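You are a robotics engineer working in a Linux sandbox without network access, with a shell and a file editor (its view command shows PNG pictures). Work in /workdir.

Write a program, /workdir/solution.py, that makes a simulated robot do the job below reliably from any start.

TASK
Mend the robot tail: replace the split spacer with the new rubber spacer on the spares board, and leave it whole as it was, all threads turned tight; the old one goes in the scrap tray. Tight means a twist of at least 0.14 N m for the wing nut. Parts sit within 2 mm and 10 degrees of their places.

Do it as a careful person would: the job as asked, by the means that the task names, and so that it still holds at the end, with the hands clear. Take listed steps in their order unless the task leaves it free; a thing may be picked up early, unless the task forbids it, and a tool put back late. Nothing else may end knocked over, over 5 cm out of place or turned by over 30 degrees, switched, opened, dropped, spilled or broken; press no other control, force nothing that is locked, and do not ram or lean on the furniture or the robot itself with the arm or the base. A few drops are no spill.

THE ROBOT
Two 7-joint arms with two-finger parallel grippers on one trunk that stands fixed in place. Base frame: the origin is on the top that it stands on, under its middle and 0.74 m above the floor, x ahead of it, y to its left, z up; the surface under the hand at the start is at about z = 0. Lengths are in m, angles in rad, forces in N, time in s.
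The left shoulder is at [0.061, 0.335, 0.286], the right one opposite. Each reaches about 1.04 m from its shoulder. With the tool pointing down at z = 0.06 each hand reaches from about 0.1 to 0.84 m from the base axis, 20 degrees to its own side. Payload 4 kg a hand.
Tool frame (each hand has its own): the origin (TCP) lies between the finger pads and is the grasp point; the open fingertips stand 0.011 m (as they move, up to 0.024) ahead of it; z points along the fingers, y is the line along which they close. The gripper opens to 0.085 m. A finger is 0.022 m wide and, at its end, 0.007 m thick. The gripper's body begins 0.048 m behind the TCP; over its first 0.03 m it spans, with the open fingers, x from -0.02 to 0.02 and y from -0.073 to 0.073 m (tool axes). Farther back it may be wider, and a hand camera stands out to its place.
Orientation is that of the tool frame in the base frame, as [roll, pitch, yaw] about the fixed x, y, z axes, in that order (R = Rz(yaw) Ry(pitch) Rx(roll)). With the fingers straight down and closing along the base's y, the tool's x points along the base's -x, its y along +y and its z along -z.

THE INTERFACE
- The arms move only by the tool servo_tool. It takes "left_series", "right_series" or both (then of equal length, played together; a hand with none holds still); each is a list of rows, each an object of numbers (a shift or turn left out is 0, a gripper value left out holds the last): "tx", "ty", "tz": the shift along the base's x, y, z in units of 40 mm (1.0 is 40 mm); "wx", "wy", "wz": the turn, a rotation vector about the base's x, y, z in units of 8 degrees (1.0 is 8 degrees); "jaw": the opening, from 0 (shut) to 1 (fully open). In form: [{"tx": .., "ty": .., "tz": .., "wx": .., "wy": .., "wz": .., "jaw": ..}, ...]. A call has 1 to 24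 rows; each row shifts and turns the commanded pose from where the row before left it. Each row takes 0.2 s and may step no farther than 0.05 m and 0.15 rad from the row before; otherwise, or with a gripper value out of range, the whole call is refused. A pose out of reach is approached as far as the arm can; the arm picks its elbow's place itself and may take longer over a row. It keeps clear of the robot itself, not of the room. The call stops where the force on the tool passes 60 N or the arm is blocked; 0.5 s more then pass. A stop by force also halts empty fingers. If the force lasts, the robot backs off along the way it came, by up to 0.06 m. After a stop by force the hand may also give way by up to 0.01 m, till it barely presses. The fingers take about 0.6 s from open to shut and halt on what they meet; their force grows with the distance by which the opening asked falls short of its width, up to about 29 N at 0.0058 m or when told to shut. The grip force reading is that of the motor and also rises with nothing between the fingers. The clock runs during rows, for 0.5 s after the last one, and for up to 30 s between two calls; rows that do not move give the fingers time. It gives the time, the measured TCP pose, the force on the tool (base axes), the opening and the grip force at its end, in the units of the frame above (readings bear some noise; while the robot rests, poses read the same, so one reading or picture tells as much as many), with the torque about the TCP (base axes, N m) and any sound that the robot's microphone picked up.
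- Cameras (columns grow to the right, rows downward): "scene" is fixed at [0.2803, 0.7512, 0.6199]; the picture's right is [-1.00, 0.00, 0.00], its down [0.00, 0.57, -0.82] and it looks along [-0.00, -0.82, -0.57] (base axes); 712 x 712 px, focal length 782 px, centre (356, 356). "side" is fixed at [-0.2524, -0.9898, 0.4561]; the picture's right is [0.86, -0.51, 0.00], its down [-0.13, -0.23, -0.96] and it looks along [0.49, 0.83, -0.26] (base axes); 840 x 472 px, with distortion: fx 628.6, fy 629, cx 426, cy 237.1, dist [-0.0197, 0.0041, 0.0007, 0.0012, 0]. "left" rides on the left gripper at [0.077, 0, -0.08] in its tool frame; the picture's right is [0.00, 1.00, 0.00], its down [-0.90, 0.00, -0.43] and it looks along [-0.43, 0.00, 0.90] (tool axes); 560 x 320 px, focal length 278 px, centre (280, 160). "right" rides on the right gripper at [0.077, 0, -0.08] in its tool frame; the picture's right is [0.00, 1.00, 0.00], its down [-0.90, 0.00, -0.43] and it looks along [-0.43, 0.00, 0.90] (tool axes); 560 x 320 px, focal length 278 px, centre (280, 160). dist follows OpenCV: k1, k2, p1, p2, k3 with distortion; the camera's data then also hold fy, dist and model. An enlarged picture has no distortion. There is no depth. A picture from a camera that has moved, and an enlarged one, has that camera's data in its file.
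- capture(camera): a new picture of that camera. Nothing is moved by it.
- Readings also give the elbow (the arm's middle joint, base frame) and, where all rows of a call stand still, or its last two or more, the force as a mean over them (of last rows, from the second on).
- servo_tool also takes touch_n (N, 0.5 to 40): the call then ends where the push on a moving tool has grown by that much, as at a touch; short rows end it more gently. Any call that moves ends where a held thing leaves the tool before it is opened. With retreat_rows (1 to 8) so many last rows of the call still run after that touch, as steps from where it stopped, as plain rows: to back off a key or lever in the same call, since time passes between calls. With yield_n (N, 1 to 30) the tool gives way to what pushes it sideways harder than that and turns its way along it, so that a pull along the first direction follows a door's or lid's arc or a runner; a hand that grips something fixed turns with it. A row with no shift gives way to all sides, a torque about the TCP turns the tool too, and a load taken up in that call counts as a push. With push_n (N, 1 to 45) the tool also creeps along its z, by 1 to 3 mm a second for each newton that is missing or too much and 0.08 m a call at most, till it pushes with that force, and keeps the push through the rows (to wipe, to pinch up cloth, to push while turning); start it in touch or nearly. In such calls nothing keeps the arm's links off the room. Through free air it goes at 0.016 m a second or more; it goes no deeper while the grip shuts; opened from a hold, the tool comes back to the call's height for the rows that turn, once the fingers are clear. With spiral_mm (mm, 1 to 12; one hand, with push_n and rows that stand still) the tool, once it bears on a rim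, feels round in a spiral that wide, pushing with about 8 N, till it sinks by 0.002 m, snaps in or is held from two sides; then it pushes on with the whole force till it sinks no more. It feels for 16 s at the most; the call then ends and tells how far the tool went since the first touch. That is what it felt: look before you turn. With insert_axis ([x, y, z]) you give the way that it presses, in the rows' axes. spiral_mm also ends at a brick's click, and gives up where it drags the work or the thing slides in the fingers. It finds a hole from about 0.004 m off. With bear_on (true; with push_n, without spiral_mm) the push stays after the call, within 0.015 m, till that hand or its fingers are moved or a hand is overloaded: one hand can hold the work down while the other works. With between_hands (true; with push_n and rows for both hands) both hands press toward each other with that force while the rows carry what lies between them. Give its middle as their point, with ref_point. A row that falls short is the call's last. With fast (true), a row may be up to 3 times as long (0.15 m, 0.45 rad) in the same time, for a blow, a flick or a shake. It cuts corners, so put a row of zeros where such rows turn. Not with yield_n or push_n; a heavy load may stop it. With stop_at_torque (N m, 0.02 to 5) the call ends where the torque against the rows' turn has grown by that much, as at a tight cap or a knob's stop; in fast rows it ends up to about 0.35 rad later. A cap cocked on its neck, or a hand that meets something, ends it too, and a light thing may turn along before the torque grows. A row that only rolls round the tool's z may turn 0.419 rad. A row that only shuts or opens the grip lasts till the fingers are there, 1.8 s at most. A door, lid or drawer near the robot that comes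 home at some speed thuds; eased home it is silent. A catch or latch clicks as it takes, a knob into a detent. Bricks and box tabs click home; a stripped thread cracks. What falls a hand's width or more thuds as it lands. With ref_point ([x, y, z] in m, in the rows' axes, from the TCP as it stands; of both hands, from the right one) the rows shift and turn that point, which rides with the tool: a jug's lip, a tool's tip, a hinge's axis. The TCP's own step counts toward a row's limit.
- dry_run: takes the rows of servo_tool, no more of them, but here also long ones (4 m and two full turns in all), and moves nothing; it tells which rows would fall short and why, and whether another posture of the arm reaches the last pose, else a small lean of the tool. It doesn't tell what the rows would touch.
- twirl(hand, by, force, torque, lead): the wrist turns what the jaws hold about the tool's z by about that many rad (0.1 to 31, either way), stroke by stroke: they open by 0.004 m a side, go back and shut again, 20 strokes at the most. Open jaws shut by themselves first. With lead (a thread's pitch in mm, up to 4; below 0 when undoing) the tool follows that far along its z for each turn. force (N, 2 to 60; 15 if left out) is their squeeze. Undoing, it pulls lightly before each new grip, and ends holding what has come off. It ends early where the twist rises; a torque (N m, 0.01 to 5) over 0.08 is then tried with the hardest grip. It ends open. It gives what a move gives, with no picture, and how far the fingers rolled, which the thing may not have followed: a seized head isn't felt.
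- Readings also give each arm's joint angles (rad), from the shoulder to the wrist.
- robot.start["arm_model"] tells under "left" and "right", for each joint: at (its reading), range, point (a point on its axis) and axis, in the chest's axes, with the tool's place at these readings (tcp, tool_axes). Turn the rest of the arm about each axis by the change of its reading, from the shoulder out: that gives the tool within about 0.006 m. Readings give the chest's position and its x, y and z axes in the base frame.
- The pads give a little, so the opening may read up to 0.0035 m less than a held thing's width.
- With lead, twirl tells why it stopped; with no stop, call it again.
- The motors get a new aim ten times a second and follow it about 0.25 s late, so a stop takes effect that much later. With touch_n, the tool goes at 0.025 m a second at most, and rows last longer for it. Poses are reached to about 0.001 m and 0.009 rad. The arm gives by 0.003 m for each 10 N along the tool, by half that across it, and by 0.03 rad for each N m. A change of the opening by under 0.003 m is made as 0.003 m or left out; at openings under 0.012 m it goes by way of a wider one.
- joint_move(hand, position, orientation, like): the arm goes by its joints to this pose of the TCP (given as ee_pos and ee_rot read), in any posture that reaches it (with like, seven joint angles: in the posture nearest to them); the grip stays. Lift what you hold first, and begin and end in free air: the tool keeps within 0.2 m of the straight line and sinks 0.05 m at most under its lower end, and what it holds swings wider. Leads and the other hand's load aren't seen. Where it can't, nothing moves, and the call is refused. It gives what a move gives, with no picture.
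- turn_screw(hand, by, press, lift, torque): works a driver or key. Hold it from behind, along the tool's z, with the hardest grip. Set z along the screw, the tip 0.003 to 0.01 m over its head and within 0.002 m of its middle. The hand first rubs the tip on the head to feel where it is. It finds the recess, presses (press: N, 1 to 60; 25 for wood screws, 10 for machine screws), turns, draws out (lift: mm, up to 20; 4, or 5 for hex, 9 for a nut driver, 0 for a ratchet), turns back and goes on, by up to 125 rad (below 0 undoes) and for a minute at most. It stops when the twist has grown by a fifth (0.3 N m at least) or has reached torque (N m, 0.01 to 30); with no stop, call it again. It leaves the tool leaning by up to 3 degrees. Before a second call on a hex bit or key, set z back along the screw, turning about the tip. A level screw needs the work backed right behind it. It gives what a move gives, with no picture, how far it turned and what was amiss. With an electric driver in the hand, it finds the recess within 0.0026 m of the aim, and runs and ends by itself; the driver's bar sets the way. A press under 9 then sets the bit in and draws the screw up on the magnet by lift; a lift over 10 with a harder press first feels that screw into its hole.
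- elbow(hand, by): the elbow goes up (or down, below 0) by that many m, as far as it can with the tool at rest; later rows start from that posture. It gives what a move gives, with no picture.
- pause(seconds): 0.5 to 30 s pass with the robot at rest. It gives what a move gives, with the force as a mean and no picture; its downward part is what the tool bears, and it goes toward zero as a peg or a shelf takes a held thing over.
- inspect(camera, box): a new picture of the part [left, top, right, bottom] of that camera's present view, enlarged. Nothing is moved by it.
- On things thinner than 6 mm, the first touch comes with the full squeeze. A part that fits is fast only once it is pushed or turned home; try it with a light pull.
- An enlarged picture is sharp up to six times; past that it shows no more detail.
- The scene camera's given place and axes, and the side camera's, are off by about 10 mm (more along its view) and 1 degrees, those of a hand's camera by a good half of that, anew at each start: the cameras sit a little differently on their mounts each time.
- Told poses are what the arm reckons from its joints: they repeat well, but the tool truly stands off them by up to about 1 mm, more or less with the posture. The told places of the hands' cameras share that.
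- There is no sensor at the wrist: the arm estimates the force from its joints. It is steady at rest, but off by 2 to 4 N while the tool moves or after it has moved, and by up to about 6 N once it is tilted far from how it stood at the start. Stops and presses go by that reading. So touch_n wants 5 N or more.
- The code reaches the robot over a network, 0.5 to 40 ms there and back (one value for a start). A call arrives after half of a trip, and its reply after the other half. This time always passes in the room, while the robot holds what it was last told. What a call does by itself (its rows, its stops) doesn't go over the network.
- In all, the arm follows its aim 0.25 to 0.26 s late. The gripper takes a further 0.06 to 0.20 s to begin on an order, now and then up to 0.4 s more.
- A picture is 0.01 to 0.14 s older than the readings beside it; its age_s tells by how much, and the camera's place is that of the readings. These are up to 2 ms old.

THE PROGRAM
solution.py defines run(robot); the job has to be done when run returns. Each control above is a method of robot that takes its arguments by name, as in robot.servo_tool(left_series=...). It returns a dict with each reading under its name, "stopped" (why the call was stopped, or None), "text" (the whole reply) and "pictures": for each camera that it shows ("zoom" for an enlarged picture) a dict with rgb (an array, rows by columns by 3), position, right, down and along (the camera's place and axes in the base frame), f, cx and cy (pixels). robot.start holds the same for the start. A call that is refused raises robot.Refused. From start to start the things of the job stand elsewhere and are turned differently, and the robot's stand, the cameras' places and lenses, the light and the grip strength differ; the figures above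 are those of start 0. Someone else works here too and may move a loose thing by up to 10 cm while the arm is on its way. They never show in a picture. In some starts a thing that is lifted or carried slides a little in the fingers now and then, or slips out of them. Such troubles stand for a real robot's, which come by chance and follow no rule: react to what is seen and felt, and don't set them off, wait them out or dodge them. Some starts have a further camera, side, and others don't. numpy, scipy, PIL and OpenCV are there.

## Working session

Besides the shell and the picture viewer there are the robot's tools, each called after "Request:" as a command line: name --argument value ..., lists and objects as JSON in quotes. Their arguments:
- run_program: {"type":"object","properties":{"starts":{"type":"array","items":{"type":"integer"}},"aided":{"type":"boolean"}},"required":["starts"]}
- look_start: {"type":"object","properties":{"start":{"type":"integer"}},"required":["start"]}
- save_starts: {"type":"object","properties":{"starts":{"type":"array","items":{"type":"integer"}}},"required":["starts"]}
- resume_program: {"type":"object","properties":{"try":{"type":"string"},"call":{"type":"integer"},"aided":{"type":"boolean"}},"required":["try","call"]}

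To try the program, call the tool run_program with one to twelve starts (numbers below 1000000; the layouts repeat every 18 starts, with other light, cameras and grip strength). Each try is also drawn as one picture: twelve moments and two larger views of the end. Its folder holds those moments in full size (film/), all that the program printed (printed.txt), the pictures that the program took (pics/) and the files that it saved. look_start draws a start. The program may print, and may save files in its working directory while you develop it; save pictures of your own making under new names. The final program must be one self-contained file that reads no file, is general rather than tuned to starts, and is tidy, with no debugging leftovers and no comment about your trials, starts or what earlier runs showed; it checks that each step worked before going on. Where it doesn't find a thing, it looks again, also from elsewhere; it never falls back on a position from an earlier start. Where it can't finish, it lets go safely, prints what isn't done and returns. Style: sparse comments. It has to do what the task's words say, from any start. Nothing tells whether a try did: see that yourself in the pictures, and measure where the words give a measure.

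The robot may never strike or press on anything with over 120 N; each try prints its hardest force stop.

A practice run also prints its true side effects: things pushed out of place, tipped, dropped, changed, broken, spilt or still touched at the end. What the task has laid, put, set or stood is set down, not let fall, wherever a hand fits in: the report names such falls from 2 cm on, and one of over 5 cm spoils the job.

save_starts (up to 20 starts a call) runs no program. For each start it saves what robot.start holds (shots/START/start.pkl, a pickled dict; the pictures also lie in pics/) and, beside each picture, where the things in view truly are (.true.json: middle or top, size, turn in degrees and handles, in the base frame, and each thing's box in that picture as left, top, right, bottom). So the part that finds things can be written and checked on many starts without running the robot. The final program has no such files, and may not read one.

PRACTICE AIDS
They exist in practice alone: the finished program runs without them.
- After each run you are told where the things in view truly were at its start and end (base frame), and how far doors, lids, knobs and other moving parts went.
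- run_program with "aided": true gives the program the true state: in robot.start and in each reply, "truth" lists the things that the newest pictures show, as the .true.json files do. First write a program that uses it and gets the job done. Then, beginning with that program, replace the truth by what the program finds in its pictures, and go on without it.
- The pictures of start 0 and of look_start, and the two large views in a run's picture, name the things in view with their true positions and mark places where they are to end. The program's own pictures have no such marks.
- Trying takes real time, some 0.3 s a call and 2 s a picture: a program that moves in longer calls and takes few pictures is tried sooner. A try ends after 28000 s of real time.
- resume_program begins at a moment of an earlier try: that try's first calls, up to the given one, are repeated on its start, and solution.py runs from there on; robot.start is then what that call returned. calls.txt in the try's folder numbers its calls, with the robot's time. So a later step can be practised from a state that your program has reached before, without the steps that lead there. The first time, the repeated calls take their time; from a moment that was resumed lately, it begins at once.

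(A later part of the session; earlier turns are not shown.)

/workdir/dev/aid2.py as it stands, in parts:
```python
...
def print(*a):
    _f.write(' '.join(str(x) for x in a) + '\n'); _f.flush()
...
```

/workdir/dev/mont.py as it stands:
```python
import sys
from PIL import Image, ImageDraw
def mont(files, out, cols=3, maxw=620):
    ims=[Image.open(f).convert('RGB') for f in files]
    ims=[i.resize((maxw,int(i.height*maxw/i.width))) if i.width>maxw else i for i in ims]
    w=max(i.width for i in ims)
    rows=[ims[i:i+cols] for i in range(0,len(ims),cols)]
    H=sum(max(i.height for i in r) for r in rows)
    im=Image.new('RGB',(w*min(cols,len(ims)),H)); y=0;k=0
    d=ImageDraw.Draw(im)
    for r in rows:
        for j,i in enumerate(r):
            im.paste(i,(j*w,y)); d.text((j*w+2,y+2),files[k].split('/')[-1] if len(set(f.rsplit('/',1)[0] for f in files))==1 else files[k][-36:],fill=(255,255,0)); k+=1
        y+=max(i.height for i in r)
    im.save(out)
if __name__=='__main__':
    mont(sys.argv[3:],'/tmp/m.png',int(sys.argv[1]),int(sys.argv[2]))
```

```bash
cd /workdir; cut -c1-210 runs/012_start0/out.txt
```

```text
   17 cal 0.6911 0.7521 [0.3372,-0.0013,0.005] [0.3375,-0.0032,0.1712]
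   18 cal 0.7617 0.7611 [0.3373,-0.0017,0.0054] [0.3376,-0.0034,0.1715]
   21 cal 0.8987 0.811 [0.339,-0.0116,0.0059] [0.3401,-0.0111,0.171]
   25 cal 0.7905 0.8494 [0.3483,-0.0092,0.0058] [0.3475,-0.0082,0.1713]
   26 cal 0.7578 0.8266 [0.3486,-0.0094,0.0066] [0.3481,-0.0089,0.1717]
   26 mount [-3.6255,0.9666,5.8451,4.6026,-9.0771,-0.1845,-4.6906,5.209,-3.9414,0.1793,0.2705] [0.3823,0.2744,0.4295,0.4657,0.2323,0.3277,0.2767,0.3252,0.3153,0.3018]
   26 candidates [[0.3119,0.3219,0.01]]
   31 fit new spacer True 0.8521 1 [0.3109,0.3182,0.008] [-26.2921,2.2792] -179.9 err [-0.4,0.4,1.4] yaw 131.0 tilt 27
   31 === bring tip lay_aside
   38 fit tip True 0.8043 1 [0.3424,-0.0059,0.1674] [0.1235,-0.2839] -72.1 err [0.4,0.0,0.4] yaw -72.0 tilt 0
   46 gripped tip 0.018 28.7 [0.0003,-0.0002,0.0005] [0.4,0.9,0.6]
   46    >> ['heard: pop']
   48 drawn True [1.4,0.2,-0.4] , 1.0, 0.0], [0.0, 0.0, 1.0]] heard: pop
   56 fit tip True 0.8148 1 [0.2076,0.0091,0.0484] [0.0231,0.5296] -74.6 err [-0.4,1.2,-0.6] yaw -74.0 tilt 0
   56 hold tip [-0.0002,0.0,0.0001] [-0.155,0.1844,-0.0005]
   60 set down tip 0.0005 [1.0,0.7,0.5]
   63 fit tip True 0.7979 1 [0.2085,0.0075,0.0009] [0.2316,-0.3665] -74.74 err [-0.4,0.4,0.9] yaw -74.0 tilt 0
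   63 === bring wing nut lay_aside
   69 fit wing nut True 0.6951 1 [0.342,-0.006,0.1491] [1.1992,0.7865] -71.86 err [0.2,0.1,-0.8] yaw -72.0 tilt 0
   91 stroke 5.8 0.034 -0.05 [-0.6,-0.2,0.3] -1.108
  105 stroke 5.3 0.034 0.08 [3.7,1.0,3.5] -1.157
  117 stroke 4.8 0.034 -0.11 [3.1,0.7,0.4] -1.169
  131 stroke 4.3 0.034 0.1 [0.1,1.6,-0.5] -1.178
  145 stroke 3.8 0.034 -0.14 [4.0,3.4,-0.4] -1.201
  157 stroke 3.3 0.034 -0.14 [3.9,1.0,0.6] -1.213
  170 stroke 2.8 0.034 0.05 [3.4,1.2,-0.5] -1.229
  182 stroke 2.3 0.034 -0.04 [2.7,2.3,-1.0] -1.244
  196 stroke 1.8 0.034 -0.05 [3.8,2.3,-0.4] -1.264
  210 stroke 1.3 0.034 -0.19 [4.9,0.8,-0.3] -1.276
  222 stroke 0.8 0.034 -0.03 [2.3,2.9,-0.5] -1.306
  236 stroke 0.3 0.034 -0.01 [1.2,1.1,0.7] -1.318
  248 stroke 0 0.034 -0.11 [1.1,0.5,0.1] -0.241
  252 fit wing nut True 0.6558 1 [0.3421,-0.0055,0.1552] [0.6925,-0.5355] 38.71 err [0.2,0.5,-0.7] yaw 39.0 tilt 0
  260 gripped wing nut 0.034 28.8 [-0.0006,0.0,-0.0003] [-0.5,1.1,1.2]
  262 drawn True [0.3,-1.4,0.2]  0.0], [0.0, 1.0, 0.0], [0.0, 0.0, 1.0]]
  270 fit wing nut True 0.6351 1 [0.2318,-0.0833,0.0498] [0.1531,-1.2914] 31.35 err [-0.2,0.6,-0.1] yaw 32.0 tilt 0
  270 hold wing nut [-0.0004,-0.0001,0.0] [0.2355,-0.0463,0.2708]
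  275 set down wing nut 0.0002 [1.6,0.8,0.3]
  277 fit wing nut True 0.6367 1 [0.232,-0.0838,0.0001] [1.1519,-0.6165] 31.82 err [0.1,0.1,-0.8] yaw 32.0 tilt 0
  277 === bring top segment lay_aside
  282 fit top segment True 0.7811 1 [0.3427,-0.0057,0.132] [-0.2638,-0.2445] -72.14 err [-0.3,0.1,1.0] yaw -72.0 tilt 0
  292 gripped top segment 0.0317 28.8 [-0.0004,0.0003,-0.0005] [0.1,-0.4,0.6]
  296 drawn True [0.4,0.6,-0.3]  0.0], [0.0, 1.0, 0.0], [0.0, 0.0, 1.0]]
  304 fit top segment True 0.6592 1 [0.3679,0.1279,0.0499] [-0.0023,-0.3792] -59.82 err [-0.8,0.3,0.8] yaw -59.0 tilt 0
  304 hold top segment [0.0,0.0,-0.0] [0.0428,0.0384,0.195]
  308 set down top segment 0.0003 [-0.1,0.3,0.2]
  311 fit top segment True 0.8146 1 [0.3682,0.1278,0.0005] [0.133,-0.3548] -59.8 err [-0.5,0.2,0.5] yaw -59.0 tilt 0
  311 === bring top spacer lay_aside
  316 fit top spacer True 0.7108 0.8824 [0.3425,-0.0054,0.122] [0.3442,-0.4287] -72.1 err [0.5,0.6,-0.0] yaw -72.0 tilt 0
  324 gripped top spacer 0.032 29.1 [0.0,-0.0,-0.0003] [0.6,-0.3,0.8]
  328 drawn True [0.3,0.8,0.9]  0.0], [0.0, 1.0, 0.0], [0.0, 0.0, 1.0]]
  336 fit top spacer True 0.7042 1 [0.2363,0.0798,0.0507] [0.8568,0.3475] -90.34 err [0.4,-0.2,0.7] yaw -90.0 tilt 1
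  336 hold top spacer [-0.0003,-0.0001,-0.0001] [-0.3424,0.246,0.0013]
  340 set down top spacer 0.0004 [-0.2,1.3,0.3]
  343 fit top spacer True 0.7836 1 [0.2361,0.0799,0.0006] [0.1619,-0.3862] -90.38 err [0.1,-0.2,0.6] yaw -90.0 tilt 0
  343 === bring second segment lay_aside
  348 fit second segment True 0.6287 1 [0.3427,-0.0056,0.1062] [-0.1001,-0.1077] -72.6 err [0.6,0.2,0.2] yaw -72.0 tilt 0
  357 gripped second segment 0.038 29.2 [0.0003,0.0006,-0.0002] [0.0,0.7,0.8]
  361 drawn True [1.0,0.5,-0.5]  0.0], [0.0, 1.0, 0.0], [0.0, 0.0, 1.0]]
  370 fit second segment True 0.6578 1 [0.2917,0.1321,0.05] [0.0806,-0.4343] -28.8 err [0.4,-0.1,-0.1] yaw -29.0 tilt 0
  370 hold second segment [-0.0,-0.0001,0.0] [0.1588,0.0506,0.8678]
  374 set down second segment 0.0004 [1.8,1.4,1.0]
  376 fit second segment True 0.7307 1 [0.2926,0.132,0.0007] [-0.0868,0.2103] -29.48 err [0.2,0.9,0.7] yaw -30.0 tilt 0
  376 === bring split spacer scrap
  381 fit split spacer True 0.6655 1 [0.3422,-0.006,0.0961] [0.2213,-0.0342] -72.1 err [0.3,-0.0,0.1] yaw -72.0 tilt 0
  392 gripped split spacer 0.032 29.1 [0.0003,-0.0,-0.0001] [-0.5,0.1,1.4]
  397 drawn True [-0.9,1.5,1.4]  0.0], [0.0, 1.0, 0.0], [0.0, 0.0, 1.0]]
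  403 tray [0.3404,-0.2175] [0.1114,0.0922] 77.08
  410 fit split spacer True 0.6081 1 [0.3401,-0.2181,0.0544] [-0.1529,-0.2324] 152 err [-0.9,-0.1,0.4] yaw 152.0 tilt 0
  410 hold split spacer [-0.0,-0.0,-0.0001] [-0.101,0.0647,0.0001]
  414 set down split spacer 0.0002 [0.7,1.6,6.1]
  417 fit split spacer True 0.7731 1 [0.3397,-0.2176,0.005] [-0.1767,-0.2723] 151.9 err [-0.3,0.4,1.0] yaw 152.0 tilt 0
  417 === bring new spacer put_on
  429 fit new spacer True 0.8237 1 [0.311,0.318,0.0074] [-26.226,2.367] -179.9 err [-0.3,0.2,0.9] yaw 131.0 tilt 27
  438 gripped new spacer 0.0317 0.9 [0.0006,-0.0002,0.0001] [2.3,1.5,0.3]
  438 MISHAP Mishap('the fingers missed the new spacer')
  454 candidates [[0.3068,0.3178,0.01]]
  457 fit new spacer True 0.8374 1 [0.3107,0.3185,0.0075] [-25.618,2.2274] -180 err [0.5,0.7,1.0] yaw 131.0 tilt 27
  461 fit new spacer True 0.836 1 [0.3108,0.3184,0.0076] [-25.6568,2.2686] -180 err [0.5,0.6,1.1] yaw 131.0 tilt 27
  470 gripped new spacer 0.032 0.3 [0.0001,-0.0004,-0.0002] [-0.4,1.5,0.3]
  470 MISHAP Mishap('the fingers missed the new spacer')
  485 candidates [[0.3067,0.3186,0.01]]
  488 fit new spacer True 0.8378 1 [0.3103,0.3189,0.007] [-25.2264,2.3213] 150.1 err [0.1,0.1,0.5] yaw 131.0 tilt 26
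  492 fit new spacer True 0.8334 1 [0.3108,0.3191,0.0075] [-25.3141,2.2763] 150 err [0.5,0.3,1.0] yaw 131.0 tilt 26
  499 gripped new spacer 0.0324 1.4 [0.0006,0.0,-0.0002] [0.5,1.7,1.8]
  499 MISHAP Mishap('the fingers missed the new spacer')
  514 candidates [[0.3068,0.319,0.01]]
  518 fit new spacer True 0.8274 1 [0.3101,0.3195,0.0073] [-24.8171,2.2] -150.4 err [-0.1,0.7,0.8] yaw 131.0 tilt 26
  521 fit new spacer True 0.8296 1 [0.3103,0.3194,0.0074] [-24.8296,2.2414] -150.4 err [0.1,0.6,0.9] yaw 131.0 tilt 26
  530 gripped new spacer 0.032 1.9 [0.0003,-0.0006,0.0] [0.5,1.4,1.2]
  530 MISHAP Mishap('the fingers missed the new spacer')
  545 candidates [[0.3073,0.3198,0.01]]
  548 fit new spacer True 0.833 1 [0.311,0.3204,0.0071] [-25.3396,2.4453] -180 err [-0.2,0.7,0.6] yaw 130.0 tilt 27
  552 fit new spacer True 0.8316 1 [0.3108,0.3204,0.0076] [-25.348,2.4492] -180 err [-0.4,0.6,1.0] yaw 130.0 tilt 27
  559 gripped new spacer 0.032 0.6 [-0.0001,0.0,-0.0001] [0.7,-0.2,0.5]
  559 MISHAP Mishap('the fingers missed the new spacer')
  572 CRASH Traceback (most recent call last):   File "solution.py", line 1327, in run     _run(_Spy(robot)); note('END')     ~~~~^^^^^^^^^^^^^   File "solution.py", line 1277, in run     Job(robot).mend()     
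```

```bash
cd /workdir; for s in 1 9; do echo "--- $s"; grep -v -e stroke -e ' cal ' -e ' hold ' -e 'drawn True' runs/012_start$s/out.txt | cut -c1-170 | grep -v 'fit .* True' | head -42; done; for s in 2 4; do echo "--- $s"; tail -n 22 runs/012_start$s/out.txt | cut -c1-260; done; echo --- 11;  cut -c1-260 runs/012_start11/out.txt | tail -n 30
```

```text
--- 1
   24 mount [0.3136,-1.7083,2.4932,-4.3541,7.6841,6.4302,-1.2965,-3.6248,-1.6728,0.0804,-0.3334] [0.438,0.5032,0.2415,0.457,0.2798,0.2961,0.4292,0.2998,0.5888,0.2281]
   24 candidates [[0.2152,0.3085,0.01]]
   29 === bring tip lay_aside
   42 gripped tip 0.0177 31.8 [-0.0001,-0.0001,0.0004] [0.3,-1.5,2.0]
   42    >> ['heard: pop']
   57 set down tip -0.0014 [0.4,-1.5,2.2]
   59 === bring wing nut lay_aside
  260 gripped wing nut 0.0341 31.4 [0.0002,0.0001,0.0002] [0.1,-1.1,1.9]
  275 set down wing nut 0.0001 [0.3,-0.9,2.2]
  277 === bring top segment lay_aside
  291 gripped top segment 0.0316 31.6 [0.0001,-0.0003,-0.0007] [0.7,0.1,2.3]
  306 set down top segment -0.0006 [-0.1,-0.5,2.8]
  309 === bring top spacer lay_aside
  325 gripped top spacer 0.0329 31.4 [0.0001,0.0006,-0.0008] [0.4,-0.8,1.8]
  342 set down top spacer 0.0015 [0.6,-0.7,1.1]
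  344 MISHAP Mishap('the hand fell short of its goal')
  357 candidates [[0.0758,-0.0454,0.01]]
  361 === bring second segment lay_aside
  378 gripped second segment 0.0381 31.7 [-0.0003,-0.0004,-0.0005] [0.0,-0.8,2.2]
  395 set down second segment -0.0003 [0.3,0.1,1.5]
  398 === bring split spacer scrap
  416 gripped split spacer 0.0329 31.9 [-0.0,-0.0001,-0.0002] [-0.8,1.4,1.1]
  416    STOP stopped in row 6 (left hand): the held thing left the tool; the commanded pose is now the measured one
  417 MISHAP Mishap('stopped in row 6 (left hand): the held thing left the tool; the commanded pose is now the measured one')
  427 stand 0.7536 [0.0001,-0.0005] -70.83
  443 gripped split spacer 0.0329 31.9 [-0.0009,-0.0004,0.0007] [0.3,-0.9,2.9]
  453 tray [0.2343,-0.2189] [0.091,0.1121] 19.64
  453    dry left hand would fall short: row 8, 9 (row 8: the arm would meet the other arm; short by 0.13 m and 0.0 rad; no clear posture reaches the last pose fro
  464 set down split spacer 0.0006 [0.4,-0.9,1.9]
  466 === bring new spacer put_on
  483 gripped new spacer 0.0325 1.1 [-0.0003,-0.0004,0.0001] [0.3,-0.1,1.9]
  483 MISHAP Mishap('the fingers missed the new spacer')
  498 candidates [[0.2118,0.3058,0.01]]
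  513 gripped new spacer 0.0319 2 [-0.0003,0.0002,-0.0003] [0.2,-1.2,1.0]
  513 MISHAP Mishap('the fingers missed the new spacer')
  528 candidates [[0.2117,0.3056,0.01]]
  544 gripped new spacer 0.0319 2.8 [-0.0,-0.0,-0.0] [0.4,-1.2,1.9]
  544 MISHAP Mishap('the fingers missed the new spacer')
  559 candidates [[0.2117,0.3054,0.01]]
  574 gripped new spacer 0.0319 2.9 [-0.0002,0.0,-0.0002] [0.6,-0.8,1.1]
  574 MISHAP Mishap('the fingers missed the new spacer')
  589 candidates [[0.2119,0.3057,0.01]]
--- 9
   26 mount [-2.7888,-4.5318,-7.2674,-1.3798,5.8455,1.3077,6.1388,-2.709,2.0146,0.0394,-0.2429] [0.1844,0.4081,0.411,0.3811,0.4616,0.4515,0.201,0.4834,0.1899,0.3999]
   26 candidates [[0.3599,0.2417,0.01]]
   31 === bring tip lay_aside
   44 gripped tip 0.018 29.8 [0.0,-0.0002,-0.0] [-0.4,-2.0,0.8]
   44    >> ['heard: pop']
   59 set down tip -0.0005 [0.0,0.3,2.1]
   61 === bring wing nut lay_aside
  271 gripped wing nut 0.0341 30.2 [0.0001,-0.0004,0.0003] [-0.4,-2.2,0.5]
  285 set down wing nut 0.0001 [-2.4,-0.2,2.4]
  288 === bring top segment lay_aside
  301 gripped top segment 0.0317 29.9 [0.0002,-0.0,-0.0003] [0.3,-0.8,1.9]
  317 set down top segment 0.0002 [0.5,-1.5,2.3]
  319 === bring top spacer lay_aside
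  334 gripped top spacer 0.0329 29.8 [-0.0001,-0.0003,-0.0002] [0.0,-1.3,0.5]
  350 set down top spacer -0.0001 [-0.1,-0.5,0.5]
  352 === bring second segment lay_aside
  368 gripped second segment 0.0379 30 [-0.0,0.0001,-0.0008] [-0.5,-1.9,1.7]
  384 set down second segment -0.0004 [-0.1,-1.4,1.7]
  387 === bring split spacer scrap
  406 gripped split spacer 0.0329 29.6 [-0.0,-0.0001,-0.0002] [-1.0,-3.4,2.7]
  416 tray [0.3435,-0.2488] [0.111,0.0922] 86.11
  428 set down split spacer 0.0005 [-0.6,-0.1,2.1]
  430 === bring new spacer put_on
  449 gripped new spacer 0.0319 1.4 [-0.0,0.0002,-0.0001] [1.8,-1.4,1.8]
  449 MISHAP Mishap('the fingers missed the new spacer')
  465 candidates [[0.3549,0.2381,0.01]]
  481 gripped new spacer 0.0319 1.6 [-0.0001,-0.0001,-0.0001] [-0.1,-0.7,0.9]
  481 MISHAP Mishap('the fingers missed the new spacer')
  496 candidates [[0.3546,0.2386,0.01]]
  511 gripped new spacer 0.0319 1.4 [0.0003,-0.0001,-0.0004] [0.6,-2.1,3.6]
  511 MISHAP Mishap('the fingers missed the new spacer')
  526 candidates [[0.3549,0.2383,0.01]]
  543 gripped new spacer 0.0319 2.6 [0.0002,-0.0008,0.0002] [-0.2,-1.3,3.6]
  543 MISHAP Mishap('the fingers missed the new spacer')
  558 candidates [[0.3551,0.2392,0.01]]
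  575 gripped new spacer 0.0319 0.6 [0.0007,0.0001,-0.0008] [-0.7,-1.0,1.1]
  575 MISHAP Mishap('the fingers missed the new spacer')
  588 CRASH Traceback (most recent call last):   File "solution.py", line 1327, in run     _run(_Spy(robot)); note('END')     ~~~~^^^^^^^^^^^^^   File "solution.py", line
--- 2
  402 drawn True [2.3,0.9,0.1]  0.0], [0.0, 1.0, 0.0], [0.0, 0.0, 1.0]]
  408 tray [0.2396,-0.2213] [0.1114,0.0913] 76.03
  414 fit split spacer False 0.8028 0 [0.2394,-0.2209,0.0539] [0.0533,-0.0331] -59.47 err [0.4,0.1,0.9] yaw -58.0 tilt 0
  414 fit split spacer False 0.8028 0 [0.2394,-0.2209,0.0539] [0.0522,-0.0315] -59.47 err [0.4,0.1,0.9] yaw -58.0 tilt 0
  414 MISHAP Mishap('the split spacer is not seen in the fingers')
  427 tray [0.2396,-0.2213] [0.1112,0.0919] 75.89
  431 fit split spacer False 0.7911 0 [0.2396,-0.2212,0.0542] [-0.1535,0.0323] -58.93 err [0.6,-0.2,0.2] yaw -58.0 tilt 0
  431 fit split spacer False 0.7911 0 [0.2396,-0.2212,0.0542] [-0.1534,0.0337] -58.93 err [0.6,-0.2,0.2] yaw -58.0 tilt 0
  431 MISHAP Mishap('the split spacer is not seen in the fingers')
  444 tray [0.2398,-0.2212] [0.111,0.0919] 75.87
  448 fit split spacer False 0.8003 0 [0.2399,-0.2211,0.0542] [0.2372,-0.0205] -59.18 err [-0.1,-0.1,0.2] yaw -58.0 tilt 0
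  448 fit split spacer False 0.8003 0 [0.2399,-0.2211,0.0542] [0.2369,-0.0199] -59.18 err [-0.1,-0.1,0.2] yaw -58.0 tilt 0
  448 MISHAP Mishap('the split spacer is not seen in the fingers')
  461 tray [0.24,-0.2215] [0.1111,0.0917] 76.28
  465 fit split spacer False 0.7947 0 [0.2399,-0.2212,0.0548] [-0.247,0.3404] -58.82 err [-0.1,0.8,0.8] yaw -58.0 tilt 0
  465 fit split spacer False 0.7945 0 [0.2399,-0.2212,0.0548] [-0.2462,0.3394] -58.82 err [-0.1,0.8,0.8] yaw -58.0 tilt 0
  465 MISHAP Mishap('the split spacer is not seen in the fingers')
  478 tray [0.2397,-0.2215] [0.1108,0.0923] 76.14
  482 fit split spacer False 0.8101 0 [0.2415,-0.2211,0.0549] [-4.6025,0.8196] -59.26 err [0.1,-0.0,-0.1] yaw -59.0 tilt 5
  482 fit split spacer False 0.8093 0 [0.2415,-0.2211,0.0549] [-4.604,0.8221] -59.26 err [0.1,-0.0,-0.1] yaw -59.0 tilt 5
  482 MISHAP Mishap('the split spacer is not seen in the fingers')
  492 CRASH 277, in run     Job(robot).mend()     ~~~~~~~~~~~~~~~^^   File "solution.py", line 1268, in mend     self.bring(self.split, self.scrap, self.in_tray)     ~~~~~~~~~~^^^^^^^^^^^^^^^^^^^^^^^^^^^^^^^^^^^^^^   File "solution.py", line 1239, in bring    
--- 4
  342 fit top spacer True 0.7389 1 [0.0716,-0.1033,0.0502] [0.5003,0.4402] 179.9 err [-0.4,-0.2,0.2] yaw 179.0 tilt 1
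  342 hold top spacer [-0.0005,-0.0,-0.0001] [-0.0188,-0.1744,-0.0009]
  346 set down top spacer -0.0001 [-2.0,-0.1,0.5]
  349 fit top spacer True 0.7362 1 [0.0724,-0.1049,0.0] [0.3993,-0.1392] 180 err [0.4,0.1,0.0] yaw 180.0 tilt 0
  349 === bring second segment lay_aside
  355 fit second segment True 0.7375 1 [0.2041,-0.0751,0.1052] [0.081,0.0368] 178.7 err [-0.4,0.0,-0.8] yaw -180.0 tilt 0
  365 gripped second segment 0.0378 23.6 [0.0,0.0002,-0.0006] [-0.4,-0.7,2.2]
  370 drawn True [-1.0,-1.1,-0.1]  0.0], [0.0, 1.0, 0.0], [0.0, 0.0, 1.0]]
  378 fit second segment True 0.6821 1 [0.1403,0.044,0.0505] [-0.1048,-0.6936] 166.7 err [-0.0,0.4,-0.4] yaw 167.0 tilt 1
  378 hold second segment [-0.0004,0.0,-0.0001] [-0.2072,-0.3007,1.5324]
  382 set down second segment -0.0006 [-1.1,-1.2,0.7]
  385 fit second segment True 0.7892 1 [0.1405,0.0438,0.0001] [0.0323,0.2476] 164.9 err [0.2,-0.5,0.1] yaw 165.0 tilt 0
  385 === bring split spacer scrap
  391 fit split spacer True 0.6301 1 [0.2044,-0.0754,0.096] [0.3051,-0.0007] 179.9 err [-0.6,-0.4,-0.0] yaw -180.0 tilt 0
  402 gripped split spacer 0.032 24.1 [0.0005,0.0,0.0001] [-1.4,-0.7,-1.3]
  407 drawn True [-1.5,-0.8,-2.0]  0.0], [0.0, 1.0, 0.0], [0.0, 0.0, 1.0]]
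  408 MISHAP Mishap('no clear pose is in reach')
  411 MISHAP Mishap('no clear pose is in reach')
  413 MISHAP Mishap('no clear pose is in reach')
  414 MISHAP Mishap('no clear pose is in reach')
  416 MISHAP Mishap('no clear pose is in reach')
  417 CRASH ^^^^^^^^^^^^^^^^^^^^^^^^^^^^^^^   File "solution.py", line 1239, in bring     self.keep_trying(step)     ~~~~~~~~~~~~~~~~^^^^^^   File "solution.py", line 1225, in keep_trying     raise last   File "solution.py", line 1217, in keep_trying     retur
--- 11
   31 cal 0.7711 0.7269 [0.2891,0.1168,0.0058] [0.2908,0.1181,0.1704]
   32 cal 0.9415 0.7244 [0.2894,0.117,0.0058] [0.2906,0.1189,0.1708]
   36 cal 0.7873 0.7988 [0.2927,0.1142,0.0062] [0.2905,0.1154,0.1716]
   39 cal 0.8946 0.8499 [0.2955,0.1174,0.0064] [0.2938,0.1153,0.1719]
   40 cal 0.8838 0.8442 [0.2959,0.1176,0.006] [0.2946,0.1152,0.1705]
   40 mount [-2.3927,-3.4778,5.5205,-9.2581,0.1047,1.8555,-0.835,3.7388,-1.1414,0.1806,-0.2934] [0.1973,0.4454,0.1457,0.5285,0.269,0.4521,0.2945,0.3149,0.1467,0.4467]
   40 candidates [[0.3524,0.3183,0.01]]
   45 fit new spacer True 0.7642 1 [0.3485,0.3148,0.0066] [9.8164,20.2478] 89.67 err [0.4,0.6,0.2] yaw 60.0 tilt 23
   45 === bring tip lay_aside
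   51 fit tip True 0.7966 1 [0.2919,0.1173,0.1667] [-0.0079,-0.134] -93.27 err [-0.1,0.3,-0.3] yaw -93.0 tilt 0
   59 gripped tip 0.0175 31.7 [-0.0003,-0.0,-0.0002] [-0.5,-0.6,1.1]
   59    >> ['heard: pop']
   60 drawn True [-0.3,-1.2,-2.2] , 1.0, 0.0], [0.0, 0.0, 1.0]] heard: pop
   69 fit tip False 0.1622 0 [0.1751,0.0514,0.0501] [-0.4363,-2.1939] -89.96 err [-1.1,2.8,-41.9] yaw -81.0 tilt 1
   69 fit tip False 0.5325 0 [0.1674,0.0521,0.0446] [23.0438,-23.4097] -95.77 err [-1.8,-2.9,-50.5] yaw -81.0 tilt 1
   69 MISHAP Mishap('the tip is not seen in the fingers')
   84 fit tip False 0.2008 0 [0.1766,0.0536,0.0511] [-0.4022,-1.5441] -90.4 err [-0.5,5.2,-40.9] yaw -81.0 tilt 1
   84 fit tip False 0.4162 0 [0.1748,0.0555,0.05] [17.6089,-19.0671] -93.94 err [3.0,1.9,-43.9] yaw -81.0 tilt 1
   84 MISHAP Mishap('the tip is not seen in the fingers')
  100 fit tip False 0.2177 0 [0.1759,0.0541,0.0501] [-0.2936,-1.2574] -89.92 err [-0.2,5.7,-41.9] yaw -81.0 tilt 1
  100 fit tip False 0.3983 0 [0.1733,0.0541,0.0508] [21.0959,-26.1944] -97.17 err [3.5,-1.6,-44.5] yaw -81.0 tilt 1
  100 MISHAP Mishap('the tip is not seen in the fingers')
  115 fit tip False 0.2256 0 [0.1764,0.0539,0.0503] [-0.5795,-1.8172] -90.02 err [0.2,5.4,-41.7] yaw -81.0 tilt 2
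  115 fit tip False 0.4099 0 [0.1703,0.0569,0.0445] [20.8955,-25.9554] -96.85 err [0.5,1.2,-50.6] yaw -81.0 tilt 2
  115 MISHAP Mishap('the tip is not seen in the fingers')
  130 fit tip False 0.2129 0 [0.1765,0.054,0.0502] [-0.1899,-2.0401] -90.01 err [0.4,5.4,-41.9] yaw -81.0 tilt 1
  130 fit tip False 0.3908 0 [0.1647,0.0524,0.0467] [20.2244,-15.3623] -92.27 err [-5.3,-0.2,-47.0] yaw -81.0 tilt 1
  130 MISHAP Mishap('the tip is not seen in the fingers')
  141 CRASH    File "solution.py", line 1277, in run     Job(robot).mend()     ~~~~~~~~~~~~~~~^^   File "solution.py", line 1267, in mend     self.bring(part, self.lay_aside, lambda p: not p.on_tail)     ~~~~~~~~~~^^^^^^^^^^^^^^^^^^^^^^^^^^^^^^^^^^^^^^^^^^^^^^
```

```bash
cd /workdir; python3 - <<'EOF'
import json,glob,numpy as np
for s in range(18):
    d={}
    for f in glob.glob('shots/%d/pics/*.true.json'%s):
        t=json.load(open(f)); t=t if isinstance(t,list) else t.get('things',t)
        for x in t:
            if 'centre' in x and x['name'] in('scrap tray','spares board','tail stand'): d[x['name']]=x['centre'][:2]
    print(s,d, round(np.hypot(*(np.array(d['scrap tray'])-[0.061,0.335])),3) if 'scrap tray' in d else '')
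EOF
ls runs/012_start11/sk_* | head -12; python3 dev/mont.py 3 560 $(ls runs/012_start11/sk_*tip.jpg | head -3) $(ls runs/012_start2/sk_*splitspacer.jpg | head -3)
```

```text
0 {'tail stand': [0.342, -0.006], 'scrap tray': [0.34, -0.218]} 0.619
1 {'tail stand': [0.211, -0.051], 'scrap tray': [0.234, -0.218]} 0.579
2 {'tail stand': [0.174, -0.026], 'scrap tray': [0.239, -0.222]} 0.585
3 {'tail stand': [0.213, -0.012], 'scrap tray': [0.253, -0.201]} 0.569
4 {'tail stand': [0.205, -0.075], 'scrap tray': [0.214, -0.354]} 0.706
5 {'tail stand': [0.27, -0.021], 'spares board': [0.296, 0.276]} 
6 {'tail stand': [0.283, -0.132], 'scrap tray': [0.294, -0.354]} 0.727
7 {'tail stand': [0.422, 0.074], 'spares board': [0.418, 0.234]} 
8 {'tail stand': [0.213, -0.139], 'scrap tray': [0.361, -0.22]} 0.631
9 {'tail stand': [0.402, -0.01], 'scrap tray': [0.343, -0.249]} 0.649
10 {'tail stand': [0.358, -0.045], 'scrap tray': [0.357, -0.261]} 0.665
11 {'tail stand': [0.292, 0.117], 'scrap tray': [0.319, -0.117]} 0.52
12 {'tail stand': [0.276, 0.035], 'scrap tray': [0.346, -0.18]} 0.589
13 {'tail stand': [0.263, -0.058], 'scrap tray': [0.211, -0.225], 'spares board': [0.237, 0.204]} 0.58
14 {'tail stand': [0.354, 0.008], 'scrap tray': [0.323, -0.197]} 0.593
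15 {'tail stand': [0.417, -0.102], 'spares board': [0.377, 0.235], 'scrap tray': [0.422, -0.298]} 0.729
16 {'tail stand': [0.283, -0.094], 'scrap tray': [0.273, -0.315]} 0.684
17 {'tail stand': [0.333, 0.057], 'scrap tray': [0.3, -0.15], 'spares board': [0.372, 0.279]} 0.541
runs/012_start11/sk_001_t30_cal.jpg
runs/012_start11/sk_002_t32_cal.jpg
runs/012_start11/sk_003_t35_cal.jpg
runs/012_start11/sk_004_t38_cal.jpg
runs/012_start11/sk_005_t40_cal.jpg
runs/012_start11/sk_006_t40_seek.jpg
runs/012_start11/sk_007_t44_newspacer.jpg
runs/012_start11/sk_008_t51_tip.jpg
runs/012_start11/sk_009_t68_tip.jpg
runs/012_start11/sk_010_t68_tip.jpg
runs/012_start11/sk_011_t84_tip.jpg
runs/012_start11/sk_012_t84_tip.jpg
```

View /tmp/m.png

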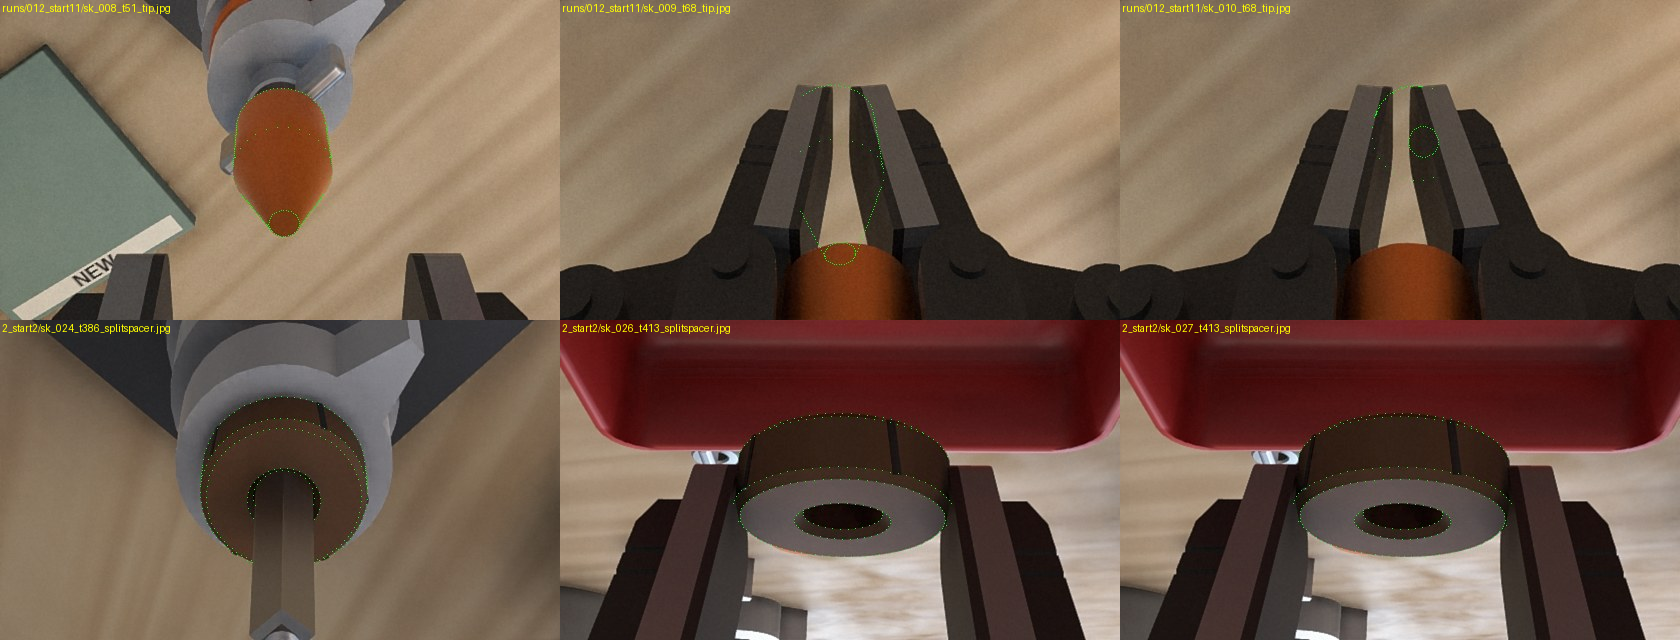

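```bash
cd /workdir; sed -n 25,50p runs/012_start11/calls.txt | cut -c1-200; cat runs/012_start11/printed.txt | head; ls runs/012_start11/film; python3 - <<'EOF'
import pickle
log=pickle.load(open('runs/012_start11/log.pkl','rb'))
for l in log[7:12]: print(l['tag'],l['t'],l['width'],l['hand'][:3,3],[t for t in l['truth'] if t['name']=='tail tip'])
EOF
grep -n "t=\|time" runs/012_start1/calls.txt | head -2; sed -n 255,275p runs/012_start1/calls.txt | cut -c1-200
```

```text
25 44.8 s inspect
26 45.0 s dry_run
27 46.9 s servo_tool
28 50.2 s servo_tool
29 51.4 s servo_tool
30 51.4 s inspect
31 52.3 s servo_tool
32 55.0 s servo_tool
33 56.0 s servo_tool
34 57.5 s servo_tool
35 58.6 s servo_tool
36 60.3 s servo_tool
37 61.6 s servo_tool
38 61.7 s dry_run
39 62.6 s servo_tool
40 64.7 s servo_tool
41 66.0 s servo_tool
42 66.0 s capture
43 67.0 s servo_tool
44 68.9 s servo_tool
45 68.9 s inspect
46 70.6 s pause
47 75.9 s servo_tool
48 79.0 s servo_tool
49 79.1 s dry_run
50 80.0 s servo_tool
00_0s.png
01_21s.png
02_32s.png
03_39s.png
04_50s.png
05_62s.png
06_76s.png
07_91s.png
08_107s.png
09_113s.png
10_129s.png
11_141s.png
tip 51.4 0.0325 [0.292  0.1168 0.245 ] [{'name': 'tail tip', 'centre': [0.292, 0.117, 0.184], 'size': [0.018, 0.018, 0.034], 'yaw': -93.0, 'tilt': 0, 'foot_top_z': [0.167, 0.201]}]
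tip 68.9 0.0152 [0.1757 0.0482 0.0766] [{'name': 'tail tip', 'centre': [0.176, 0.048, 0.109], 'size': [0.018, 0.018, 0.034], 'yaw': -81.0, 'tilt': 1, 'foot_top_z': [0.091, 0.126]}]
tip 68.9 0.0152 [0.1757 0.0482 0.0766] [{'name': 'tail tip', 'centre': [0.176, 0.048, 0.109], 'size': [0.018, 0.018, 0.034], 'yaw': -81.0, 'tilt': 1, 'foot_top_z': [0.091, 0.126]}]
tip 84.4 0.016 [0.1759 0.0486 0.0777] [{'name': 'tail tip', 'centre': [0.177, 0.048, 0.109], 'size': [0.018, 0.018, 0.034], 'yaw': -81.0, 'tilt': 1, 'foot_top_z': [0.092, 0.127]}]
tip 84.4 0.016 [0.1759 0.0486 0.0777] [{'name': 'tail tip', 'centre': [0.177, 0.048, 0.109], 'size': [0.018, 0.018, 0.034], 'yaw': -81.0, 'tilt': 1, 'foot_top_z': [0.092, 0.127]}]
255 395.2 s servo_tool
256 396.1 s servo_tool
257 397.6 s servo_tool
258 397.6 s inspect
259 397.7 s dry_run
260 399.8 s servo_tool
261 401.8 s servo_tool
262 402.7 s servo_tool
263 402.7 s inspect
264 403.7 s servo_tool
265 409.0 s servo_tool
266 409.7 s servo_tool
267 410.6 s servo_tool
268 411.5 s servo_tool
269 412.4 s servo_tool
270 414.0 s servo_tool
271 415.6 s servo_tool
272 417.1 s servo_tool
273 418.6 s pause
274 419.7 s servo_tool
275 424.9 s servo_tool
```

```bash
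cd /workdir; cat > solution.py <<'EOF'
import numpy as np
def run(robot):
    def show(tag,r):
        print(tag, r['time_s'], r['left_ee_pos'], r['left_grip_width'], r['left_finger_force'], r['left_contact_force'], r.get('stopped'), [l for l in r['text'].split('\n') if 'heard' in l])
    def look():
        o=robot.inspect(camera='left',box=[140,150,420,310]); print('   ',[(t['centre'],t['tilt']) for t in o['truth'] if t['name']=='tail tip'])
    show('start',robot.start); look()
    r=robot.servo_tool(left_series=[{'tz':0.05},{'tz':0.1},{'tz':0.1},{'tz':0.04},{'tz':0.01}]); show('pull',r); look()
    for k in range(5):
        r=robot.servo_tool(left_series=[{'tz':0.15}]); show('up',r); look()
    for k in range(4):
        r=robot.servo_tool(left_series=[{'tx':-0.4}]*2); show('side',r); look()
EOF
```

```text
(no output)
```

Request:
resume_program --try "012_start11" --call 35 --aided true

```text
start 11: the program ran to its end; ended at 67 s after 21 calls; force stops 0; side effects: tail tip is still touched; picture: runs/013_start11/film.png
truly, at the start (base frame, m): tail stand middle [0.292, 0.117, 0.088], turned -93.0 degrees; tail segment middle [0.291, 0.111, 0.036], turned -93.0 degrees; rubber spacer middle [0.292, 0.117, 0.049], turned -93.0 degrees; tail segment middle [0.291, 0.111, 0.062], turned -93.0 degrees; rubber spacer middle [0.292, 0.117, 0.075], turned -93.0 degrees; tail segment middle [0.291, 0.111, 0.088], turned -93.0 degrees; rubber spacer middle [0.349, 0.316, 0.011], turned 60.0 degrees; tail segment middle [0.291, 0.111, 0.113], turned -93.0 degrees; rubber spacer middle [0.292, 0.117, 0.126], turned -93.0 degrees; tail segment middle [0.291, 0.111, 0.139], turned -93.0 degrees; wing nut middle [0.292, 0.117, 0.157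], turned -93.0 degrees; tail tip middle [0.292, 0.117, 0.184], turned -93.0 degrees; split spacer middle [0.292, 0.117, 0.101], turned -93.0 degrees; scrap tray top [0.319, -0.117, 0.004], turned -125.0 degrees; tail leaflet middle [0.515, 0.029, 0.133], turned -86.0 degrees; scrap tray middle [0.319, -0.117, 0.015], turned -125.0 degrees
truly, at the end (base frame, m): tail stand middle [0.292, 0.117, 0.088], turned -93.0 degrees; tail segment middle [0.291, 0.111, 0.036], turned -93.0 degrees; rubber spacer middle [0.292, 0.117, 0.049], turned -93.0 degrees; tail segment middle [0.291, 0.111, 0.062], turned -93.0 degrees; rubber spacer middle [0.292, 0.117, 0.075], turned -93.0 degrees; tail segment middle [0.291, 0.111, 0.088], turned -93.0 degrees; rubber spacer middle [0.349, 0.316, 0.011], turned 60.0 degrees; tail segment middle [0.291, 0.111, 0.113], turned -93.0 degrees; rubber spacer middle [0.292, 0.117, 0.126], turned -93.0 degrees; tail segment middle [0.291, 0.111, 0.139], turned -93.0 degrees; wing nut middle [0.292, 0.117, 0.157], turned -93.0 degrees; tail tip middle [0.164, 0.118, 0.226], turned -93.0 degrees; split spacer middle [0.292, 0.117, 0.101], turned -93.0 degrees; scrap tray top [0.319, -0.117, 0.004], turned -125.0 degrees; spares board middle [0.291, 0.273, 0.004], turned -104.0 degrees; scrap tray middle [0.319, -0.117, 0.015], turned -125.0 degrees
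start 58.6 [0.2915, 0.1172, 0.194] 0.0175 31.9 [-0.5, -0.6, 1.1] None []
    [([0.292, 0.117, 0.184], 0)]
pull 60.1 [0.2922, 0.1173, 0.2056] 0.0175 31.9 [-0.9, -1.1, -2.7] None ['heard: pop']
    [([0.292, 0.117, 0.195], 0)]
up 60.8 [0.292, 0.1176, 0.2114] 0.0175 31.5 [-0.1, -0.5, -0.6] None []
    [([0.292, 0.117, 0.201], 0)]
up 61.6 [0.2922, 0.1175, 0.2171] 0.0175 31.8 [-0.1, -0.6, -1.2] None []
    [([0.292, 0.117, 0.207], 0)]
up 62.3 [0.2918, 0.1177, 0.2234] 0.0175 32.1 [0.4, -0.5, -2.1] None []
    [([0.292, 0.117, 0.213], 0)]
up 63.0 [0.292, 0.1169, 0.2298] 0.0175 32.0 [-0.1, -2.2, -1.6] None []
    [([0.292, 0.117, 0.22], 0)]
up 63.8 [0.2922, 0.1175, 0.2358] 0.0175 31.6 [-0.5, -0.3, -1.1] None []
    [([0.292, 0.117, 0.226], 0)]
side 64.7 [0.2597, 0.1177, 0.2353] 0.0175 31.6 [-0.6, 0.3, 0.3] None []
    [([0.26, 0.117, 0.225], 0)]
side 65.6 [0.2276, 0.1178, 0.2353] 0.0175 31.4 [2.1, -0.4, 0.7] None []
    [([0.228, 0.118, 0.225], 0)]
side 66.5 [0.1964, 0.1172, 0.2358] 0.0175 31.7 [0.8, -0.7, -0.6] None []
    [([0.196, 0.117, 0.226], 0)]
side 67.5 [0.1639, 0.1176, 0.2358] 0.0175 31.7 [1.1, -1.7, 0.9] None []
    [([0.164, 0.118, 0.225], 0)]
```

```bash
cd /workdir; cat > solution.py <<'EOF'
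import numpy as np
def run(robot):
    r=robot.start
    print(r['time_s'], r.get('left_ee_pos'), r.get('left_ee_rot'), r.get('left_grip_width'), r.get('left_finger_force'), r.get('stopped'))
    o=robot.inspect(camera='left',box=[140,150,420,310]); print('   ',[(t['centre'],t['tilt']) for t in o['truth'] if t['name']=='tail tip'])
EOF
```

```text
(no output)
```

Request:
resume_program --try "012_start11" --call 39 --aided true

```text
start 11: the program ran to its end; ended at 63 s after 1 calls; force stops 0; side effects: tail tip is still touched; picture: runs/014_start11/film.png
truly, at the start (base frame, m): tail stand middle [0.292, 0.117, 0.088], turned -93.0 degrees; tail segment middle [0.291, 0.111, 0.036], turned -93.0 degrees; rubber spacer middle [0.292, 0.117, 0.049], turned -93.0 degrees; tail segment middle [0.291, 0.111, 0.062], turned -93.0 degrees; rubber spacer middle [0.292, 0.117, 0.075], turned -93.0 degrees; tail segment middle [0.291, 0.111, 0.088], turned -93.0 degrees; rubber spacer middle [0.349, 0.316, 0.011], turned 60.0 degrees; tail segment middle [0.291, 0.111, 0.113], turned -93.0 degrees; rubber spacer middle [0.292, 0.117, 0.126], turned -93.0 degrees; tail segment middle [0.291, 0.111, 0.139], turned -93.0 degrees; wing nut middle [0.292, 0.117, 0.157], turned -93.0 degrees; tail tip middle [0.292, 0.117, 0.184], turned -93.0 degrees; split spacer middle [0.292, 0.117, 0.101], turned -93.0 degrees; scrap tray top [0.319, -0.117, 0.004], turned -125.0 degrees; tail leaflet middle [0.515, 0.029, 0.133], turned -86.0 degrees; scrap tray middle [0.319, -0.117, 0.015], turned -125.0 degrees
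truly, at the end (base frame, m): tail stand middle [0.292, 0.117, 0.088], turned -93.0 degrees; tail segment middle [0.291, 0.111, 0.036], turned -93.0 degrees; rubber spacer middle [0.292, 0.117, 0.049], turned -93.0 degrees; tail segment middle [0.291, 0.111, 0.062], turned -93.0 degrees; rubber spacer middle [0.292, 0.117, 0.075], turned -93.0 degrees; tail segment middle [0.291, 0.111, 0.088], turned -93.0 degrees; rubber spacer middle [0.349, 0.316, 0.011], turned 60.0 degrees; tail segment middle [0.291, 0.111, 0.113], turned -93.0 degrees; rubber spacer middle [0.292, 0.117, 0.126], turned -93.0 degrees; tail segment middle [0.291, 0.111, 0.139], turned -93.0 degrees; wing nut middle [0.292, 0.117, 0.157], turned -93.0 degrees; tail tip middle [0.292, 0.117, 0.232], turned -93.0 degrees; split spacer middle [0.292, 0.117, 0.101], turned -93.0 degrees; scrap tray top [0.319, -0.117, 0.004], turned -125.0 degrees; tail leaflet middle [0.515, 0.029, 0.133], turned -86.0 degrees; spares board middle [0.291, 0.273, 0.004], turned -104.0 degrees
62.6 [0.292, 0.1171, 0.2418] [3.142, 0.0, -0.843] 0.0175 31.4 None
    [([0.292, 0.117, 0.232], 0)]
```

Request:
resume_program --try "012_start11" --call 40 --aided true

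```text
start 11: the program ran to its end; ended at 65 s after 1 calls; force stops 0; side effects: tail tip is still touched; picture: runs/015_start11/film.png
truly, at the start (base frame, m): tail stand middle [0.292, 0.117, 0.088], turned -93.0 degrees; tail segment middle [0.291, 0.111, 0.036], turned -93.0 degrees; rubber spacer middle [0.292, 0.117, 0.049], turned -93.0 degrees; tail segment middle [0.291, 0.111, 0.062], turned -93.0 degrees; rubber spacer middle [0.292, 0.117, 0.075], turned -93.0 degrees; tail segment middle [0.291, 0.111, 0.088], turned -93.0 degrees; rubber spacer middle [0.349, 0.316, 0.011], turned 60.0 degrees; tail segment middle [0.291, 0.111, 0.113], turned -93.0 degrees; rubber spacer middle [0.292, 0.117, 0.126], turned -93.0 degrees; tail segment middle [0.291, 0.111, 0.139], turned -93.0 degrees; wing nut middle [0.292, 0.117, 0.157], turned -93.0 degrees; tail tip middle [0.292, 0.117, 0.184], turned -93.0 degrees; split spacer middle [0.292, 0.117, 0.101], turned -93.0 degrees; scrap tray top [0.319, -0.117, 0.004], turned -125.0 degrees; tail leaflet middle [0.515, 0.029, 0.133], turned -86.0 degrees; scrap tray middle [0.319, -0.117, 0.015], turned -125.0 degrees
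truly, at the end (base frame, m): tail stand middle [0.292, 0.117, 0.088], turned -93.0 degrees; tail segment middle [0.291, 0.111, 0.036], turned -93.0 degrees; rubber spacer middle [0.292, 0.117, 0.049], turned -93.0 degrees; tail segment middle [0.291, 0.111, 0.062], turned -93.0 degrees; rubber spacer middle [0.292, 0.117, 0.075], turned -93.0 degrees; tail segment middle [0.291, 0.111, 0.088], turned -93.0 degrees; rubber spacer middle [0.349, 0.316, 0.011], turned 60.0 degrees; tail segment middle [0.291, 0.111, 0.113], turned -93.0 degrees; rubber spacer middle [0.292, 0.117, 0.126], turned -93.0 degrees; tail segment middle [0.291, 0.111, 0.139], turned -93.0 degrees; wing nut middle [0.292, 0.117, 0.157], turned -93.0 degrees; tail tip middle [0.161, 0.062, 0.231], turned -90.0 degrees; split spacer middle [0.292, 0.117, 0.101], turned -93.0 degrees; scrap tray top [0.319, -0.117, 0.004], turned -125.0 degrees; scrap tray middle [0.319, -0.117, 0.015], turned -125.0 degrees; spares board middle [0.291, 0.273, 0.004], turned -104.0 degrees
64.7 [0.1612, 0.0623, 0.2417] [3.14, 0.0, -0.79] 0.0175 31.4 None
    [([0.161, 0.062, 0.231], 0)]
```

```bash
cd /workdir; cat > solution.py <<'EOF'
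import numpy as np
def run(robot):
    def show(tag,r):
        print(tag, r['time_s'], r['left_ee_pos'], r['left_grip_width'], r['left_finger_force'], r['left_contact_force'], r.get('stopped'), [l for l in r['text'].split('\n') if 'heard' in l])
    def look():
        o=robot.inspect(camera='left',box=[140,150,420,310]); print('   ',[(t['centre'],t['tilt']) for t in o['truth'] if t['name']=='tail tip'])
    show('start',robot.start); look()
    for k in range(6):
        r=robot.servo_tool(left_series=[{'tz':-0.5}]); show('down',r); look()
EOF
```

```text
(no output)
```

Request:
resume_program --try "012_start11" --call 43 --aided true

```text
start 11: the program ran to its end; ended at 71 s after 13 calls; force stops 0; side effects: tail tip is still touched; picture: runs/016_start11/film.png
truly, at the start (base frame, m): tail stand middle [0.292, 0.117, 0.088], turned -93.0 degrees; tail segment middle [0.291, 0.111, 0.036], turned -93.0 degrees; rubber spacer middle [0.292, 0.117, 0.049], turned -93.0 degrees; tail segment middle [0.291, 0.111, 0.062], turned -93.0 degrees; rubber spacer middle [0.292, 0.117, 0.075], turned -93.0 degrees; tail segment middle [0.291, 0.111, 0.088], turned -93.0 degrees; rubber spacer middle [0.349, 0.316, 0.011], turned 60.0 degrees; tail segment middle [0.291, 0.111, 0.113], turned -93.0 degrees; rubber spacer middle [0.292, 0.117, 0.126], turned -93.0 degrees; tail segment middle [0.291, 0.111, 0.139], turned -93.0 degrees; wing nut middle [0.292, 0.117, 0.157], turned -93.0 degrees; tail tip middle [0.292, 0.117, 0.184], turned -93.0 degrees; split spacer middle [0.292, 0.117, 0.101], turned -93.0 degrees; scrap tray top [0.319, -0.117, 0.004], turned -125.0 degrees; tail leaflet middle [0.515, 0.029, 0.133], turned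 -86.0 degrees; scrap tray middle [0.319, -0.117, 0.015], turned -125.0 degrees
truly, at the end (base frame, m): tail stand middle [0.292, 0.117, 0.088], turned -93.0 degrees; tail segment middle [0.291, 0.111, 0.036], turned -93.0 degrees; rubber spacer middle [0.292, 0.117, 0.049], turned -93.0 degrees; tail segment middle [0.291, 0.111, 0.062], turned -93.0 degrees; rubber spacer middle [0.292, 0.117, 0.075], turned -93.0 degrees; tail segment middle [0.291, 0.111, 0.088], turned -93.0 degrees; rubber spacer middle [0.349, 0.316, 0.011], turned 60.0 degrees; tail segment middle [0.291, 0.111, 0.113], turned -93.0 degrees; rubber spacer middle [0.292, 0.117, 0.126], turned -93.0 degrees; tail segment middle [0.291, 0.111, 0.139], turned -93.0 degrees; wing nut middle [0.292, 0.117, 0.157], turned -93.0 degrees; tail tip middle [0.176, 0.049, 0.07], turned -90.0 degrees; split spacer middle [0.292, 0.117, 0.101], turned -93.0 degrees; scrap tray top [0.319, -0.117, 0.004], turned -125.0 degrees; scrap tray middle [0.319, -0.117, 0.015], turned -125.0 degrees; spares board middle [0.291, 0.273, 0.004], turned -104.0 degrees
start 67.0 [0.1761, 0.0481, 0.2] 0.0175 31.4 [-1.1, -0.4, -0.3] None []
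    [([0.176, 0.048, 0.19], 0)]
down 67.7 [0.1761, 0.0478, 0.18] 0.0175 31.5 [-0.8, -0.6, 2.7] None []
    [([0.176, 0.048, 0.17], 0)]
down 68.4 [0.1761, 0.0484, 0.1599] 0.0175 31.7 [0.1, -1.1, 1.6] None []
    [([0.176, 0.048, 0.15], 0)]
down 69.2 [0.176, 0.048, 0.14] 0.0175 32.4 [1.2, -0.4, 0.7] None []
    [([0.176, 0.048, 0.13], 0)]
down 69.9 [0.1759, 0.0486, 0.1204] 0.0175 31.7 [0.4, -0.4, 2.2] None []
    [([0.176, 0.049, 0.11], 0)]
down 70.6 [0.1759, 0.0484, 0.0999] 0.0175 31.5 [1.1, 0.5, 1.8] None []
    [([0.176, 0.048, 0.09], 0)]
down 71.3 [0.1759, 0.0486, 0.0799] 0.0175 31.8 [0.4, 0.7, 1.1] None []
    [([0.176, 0.049, 0.07], 0)]
```

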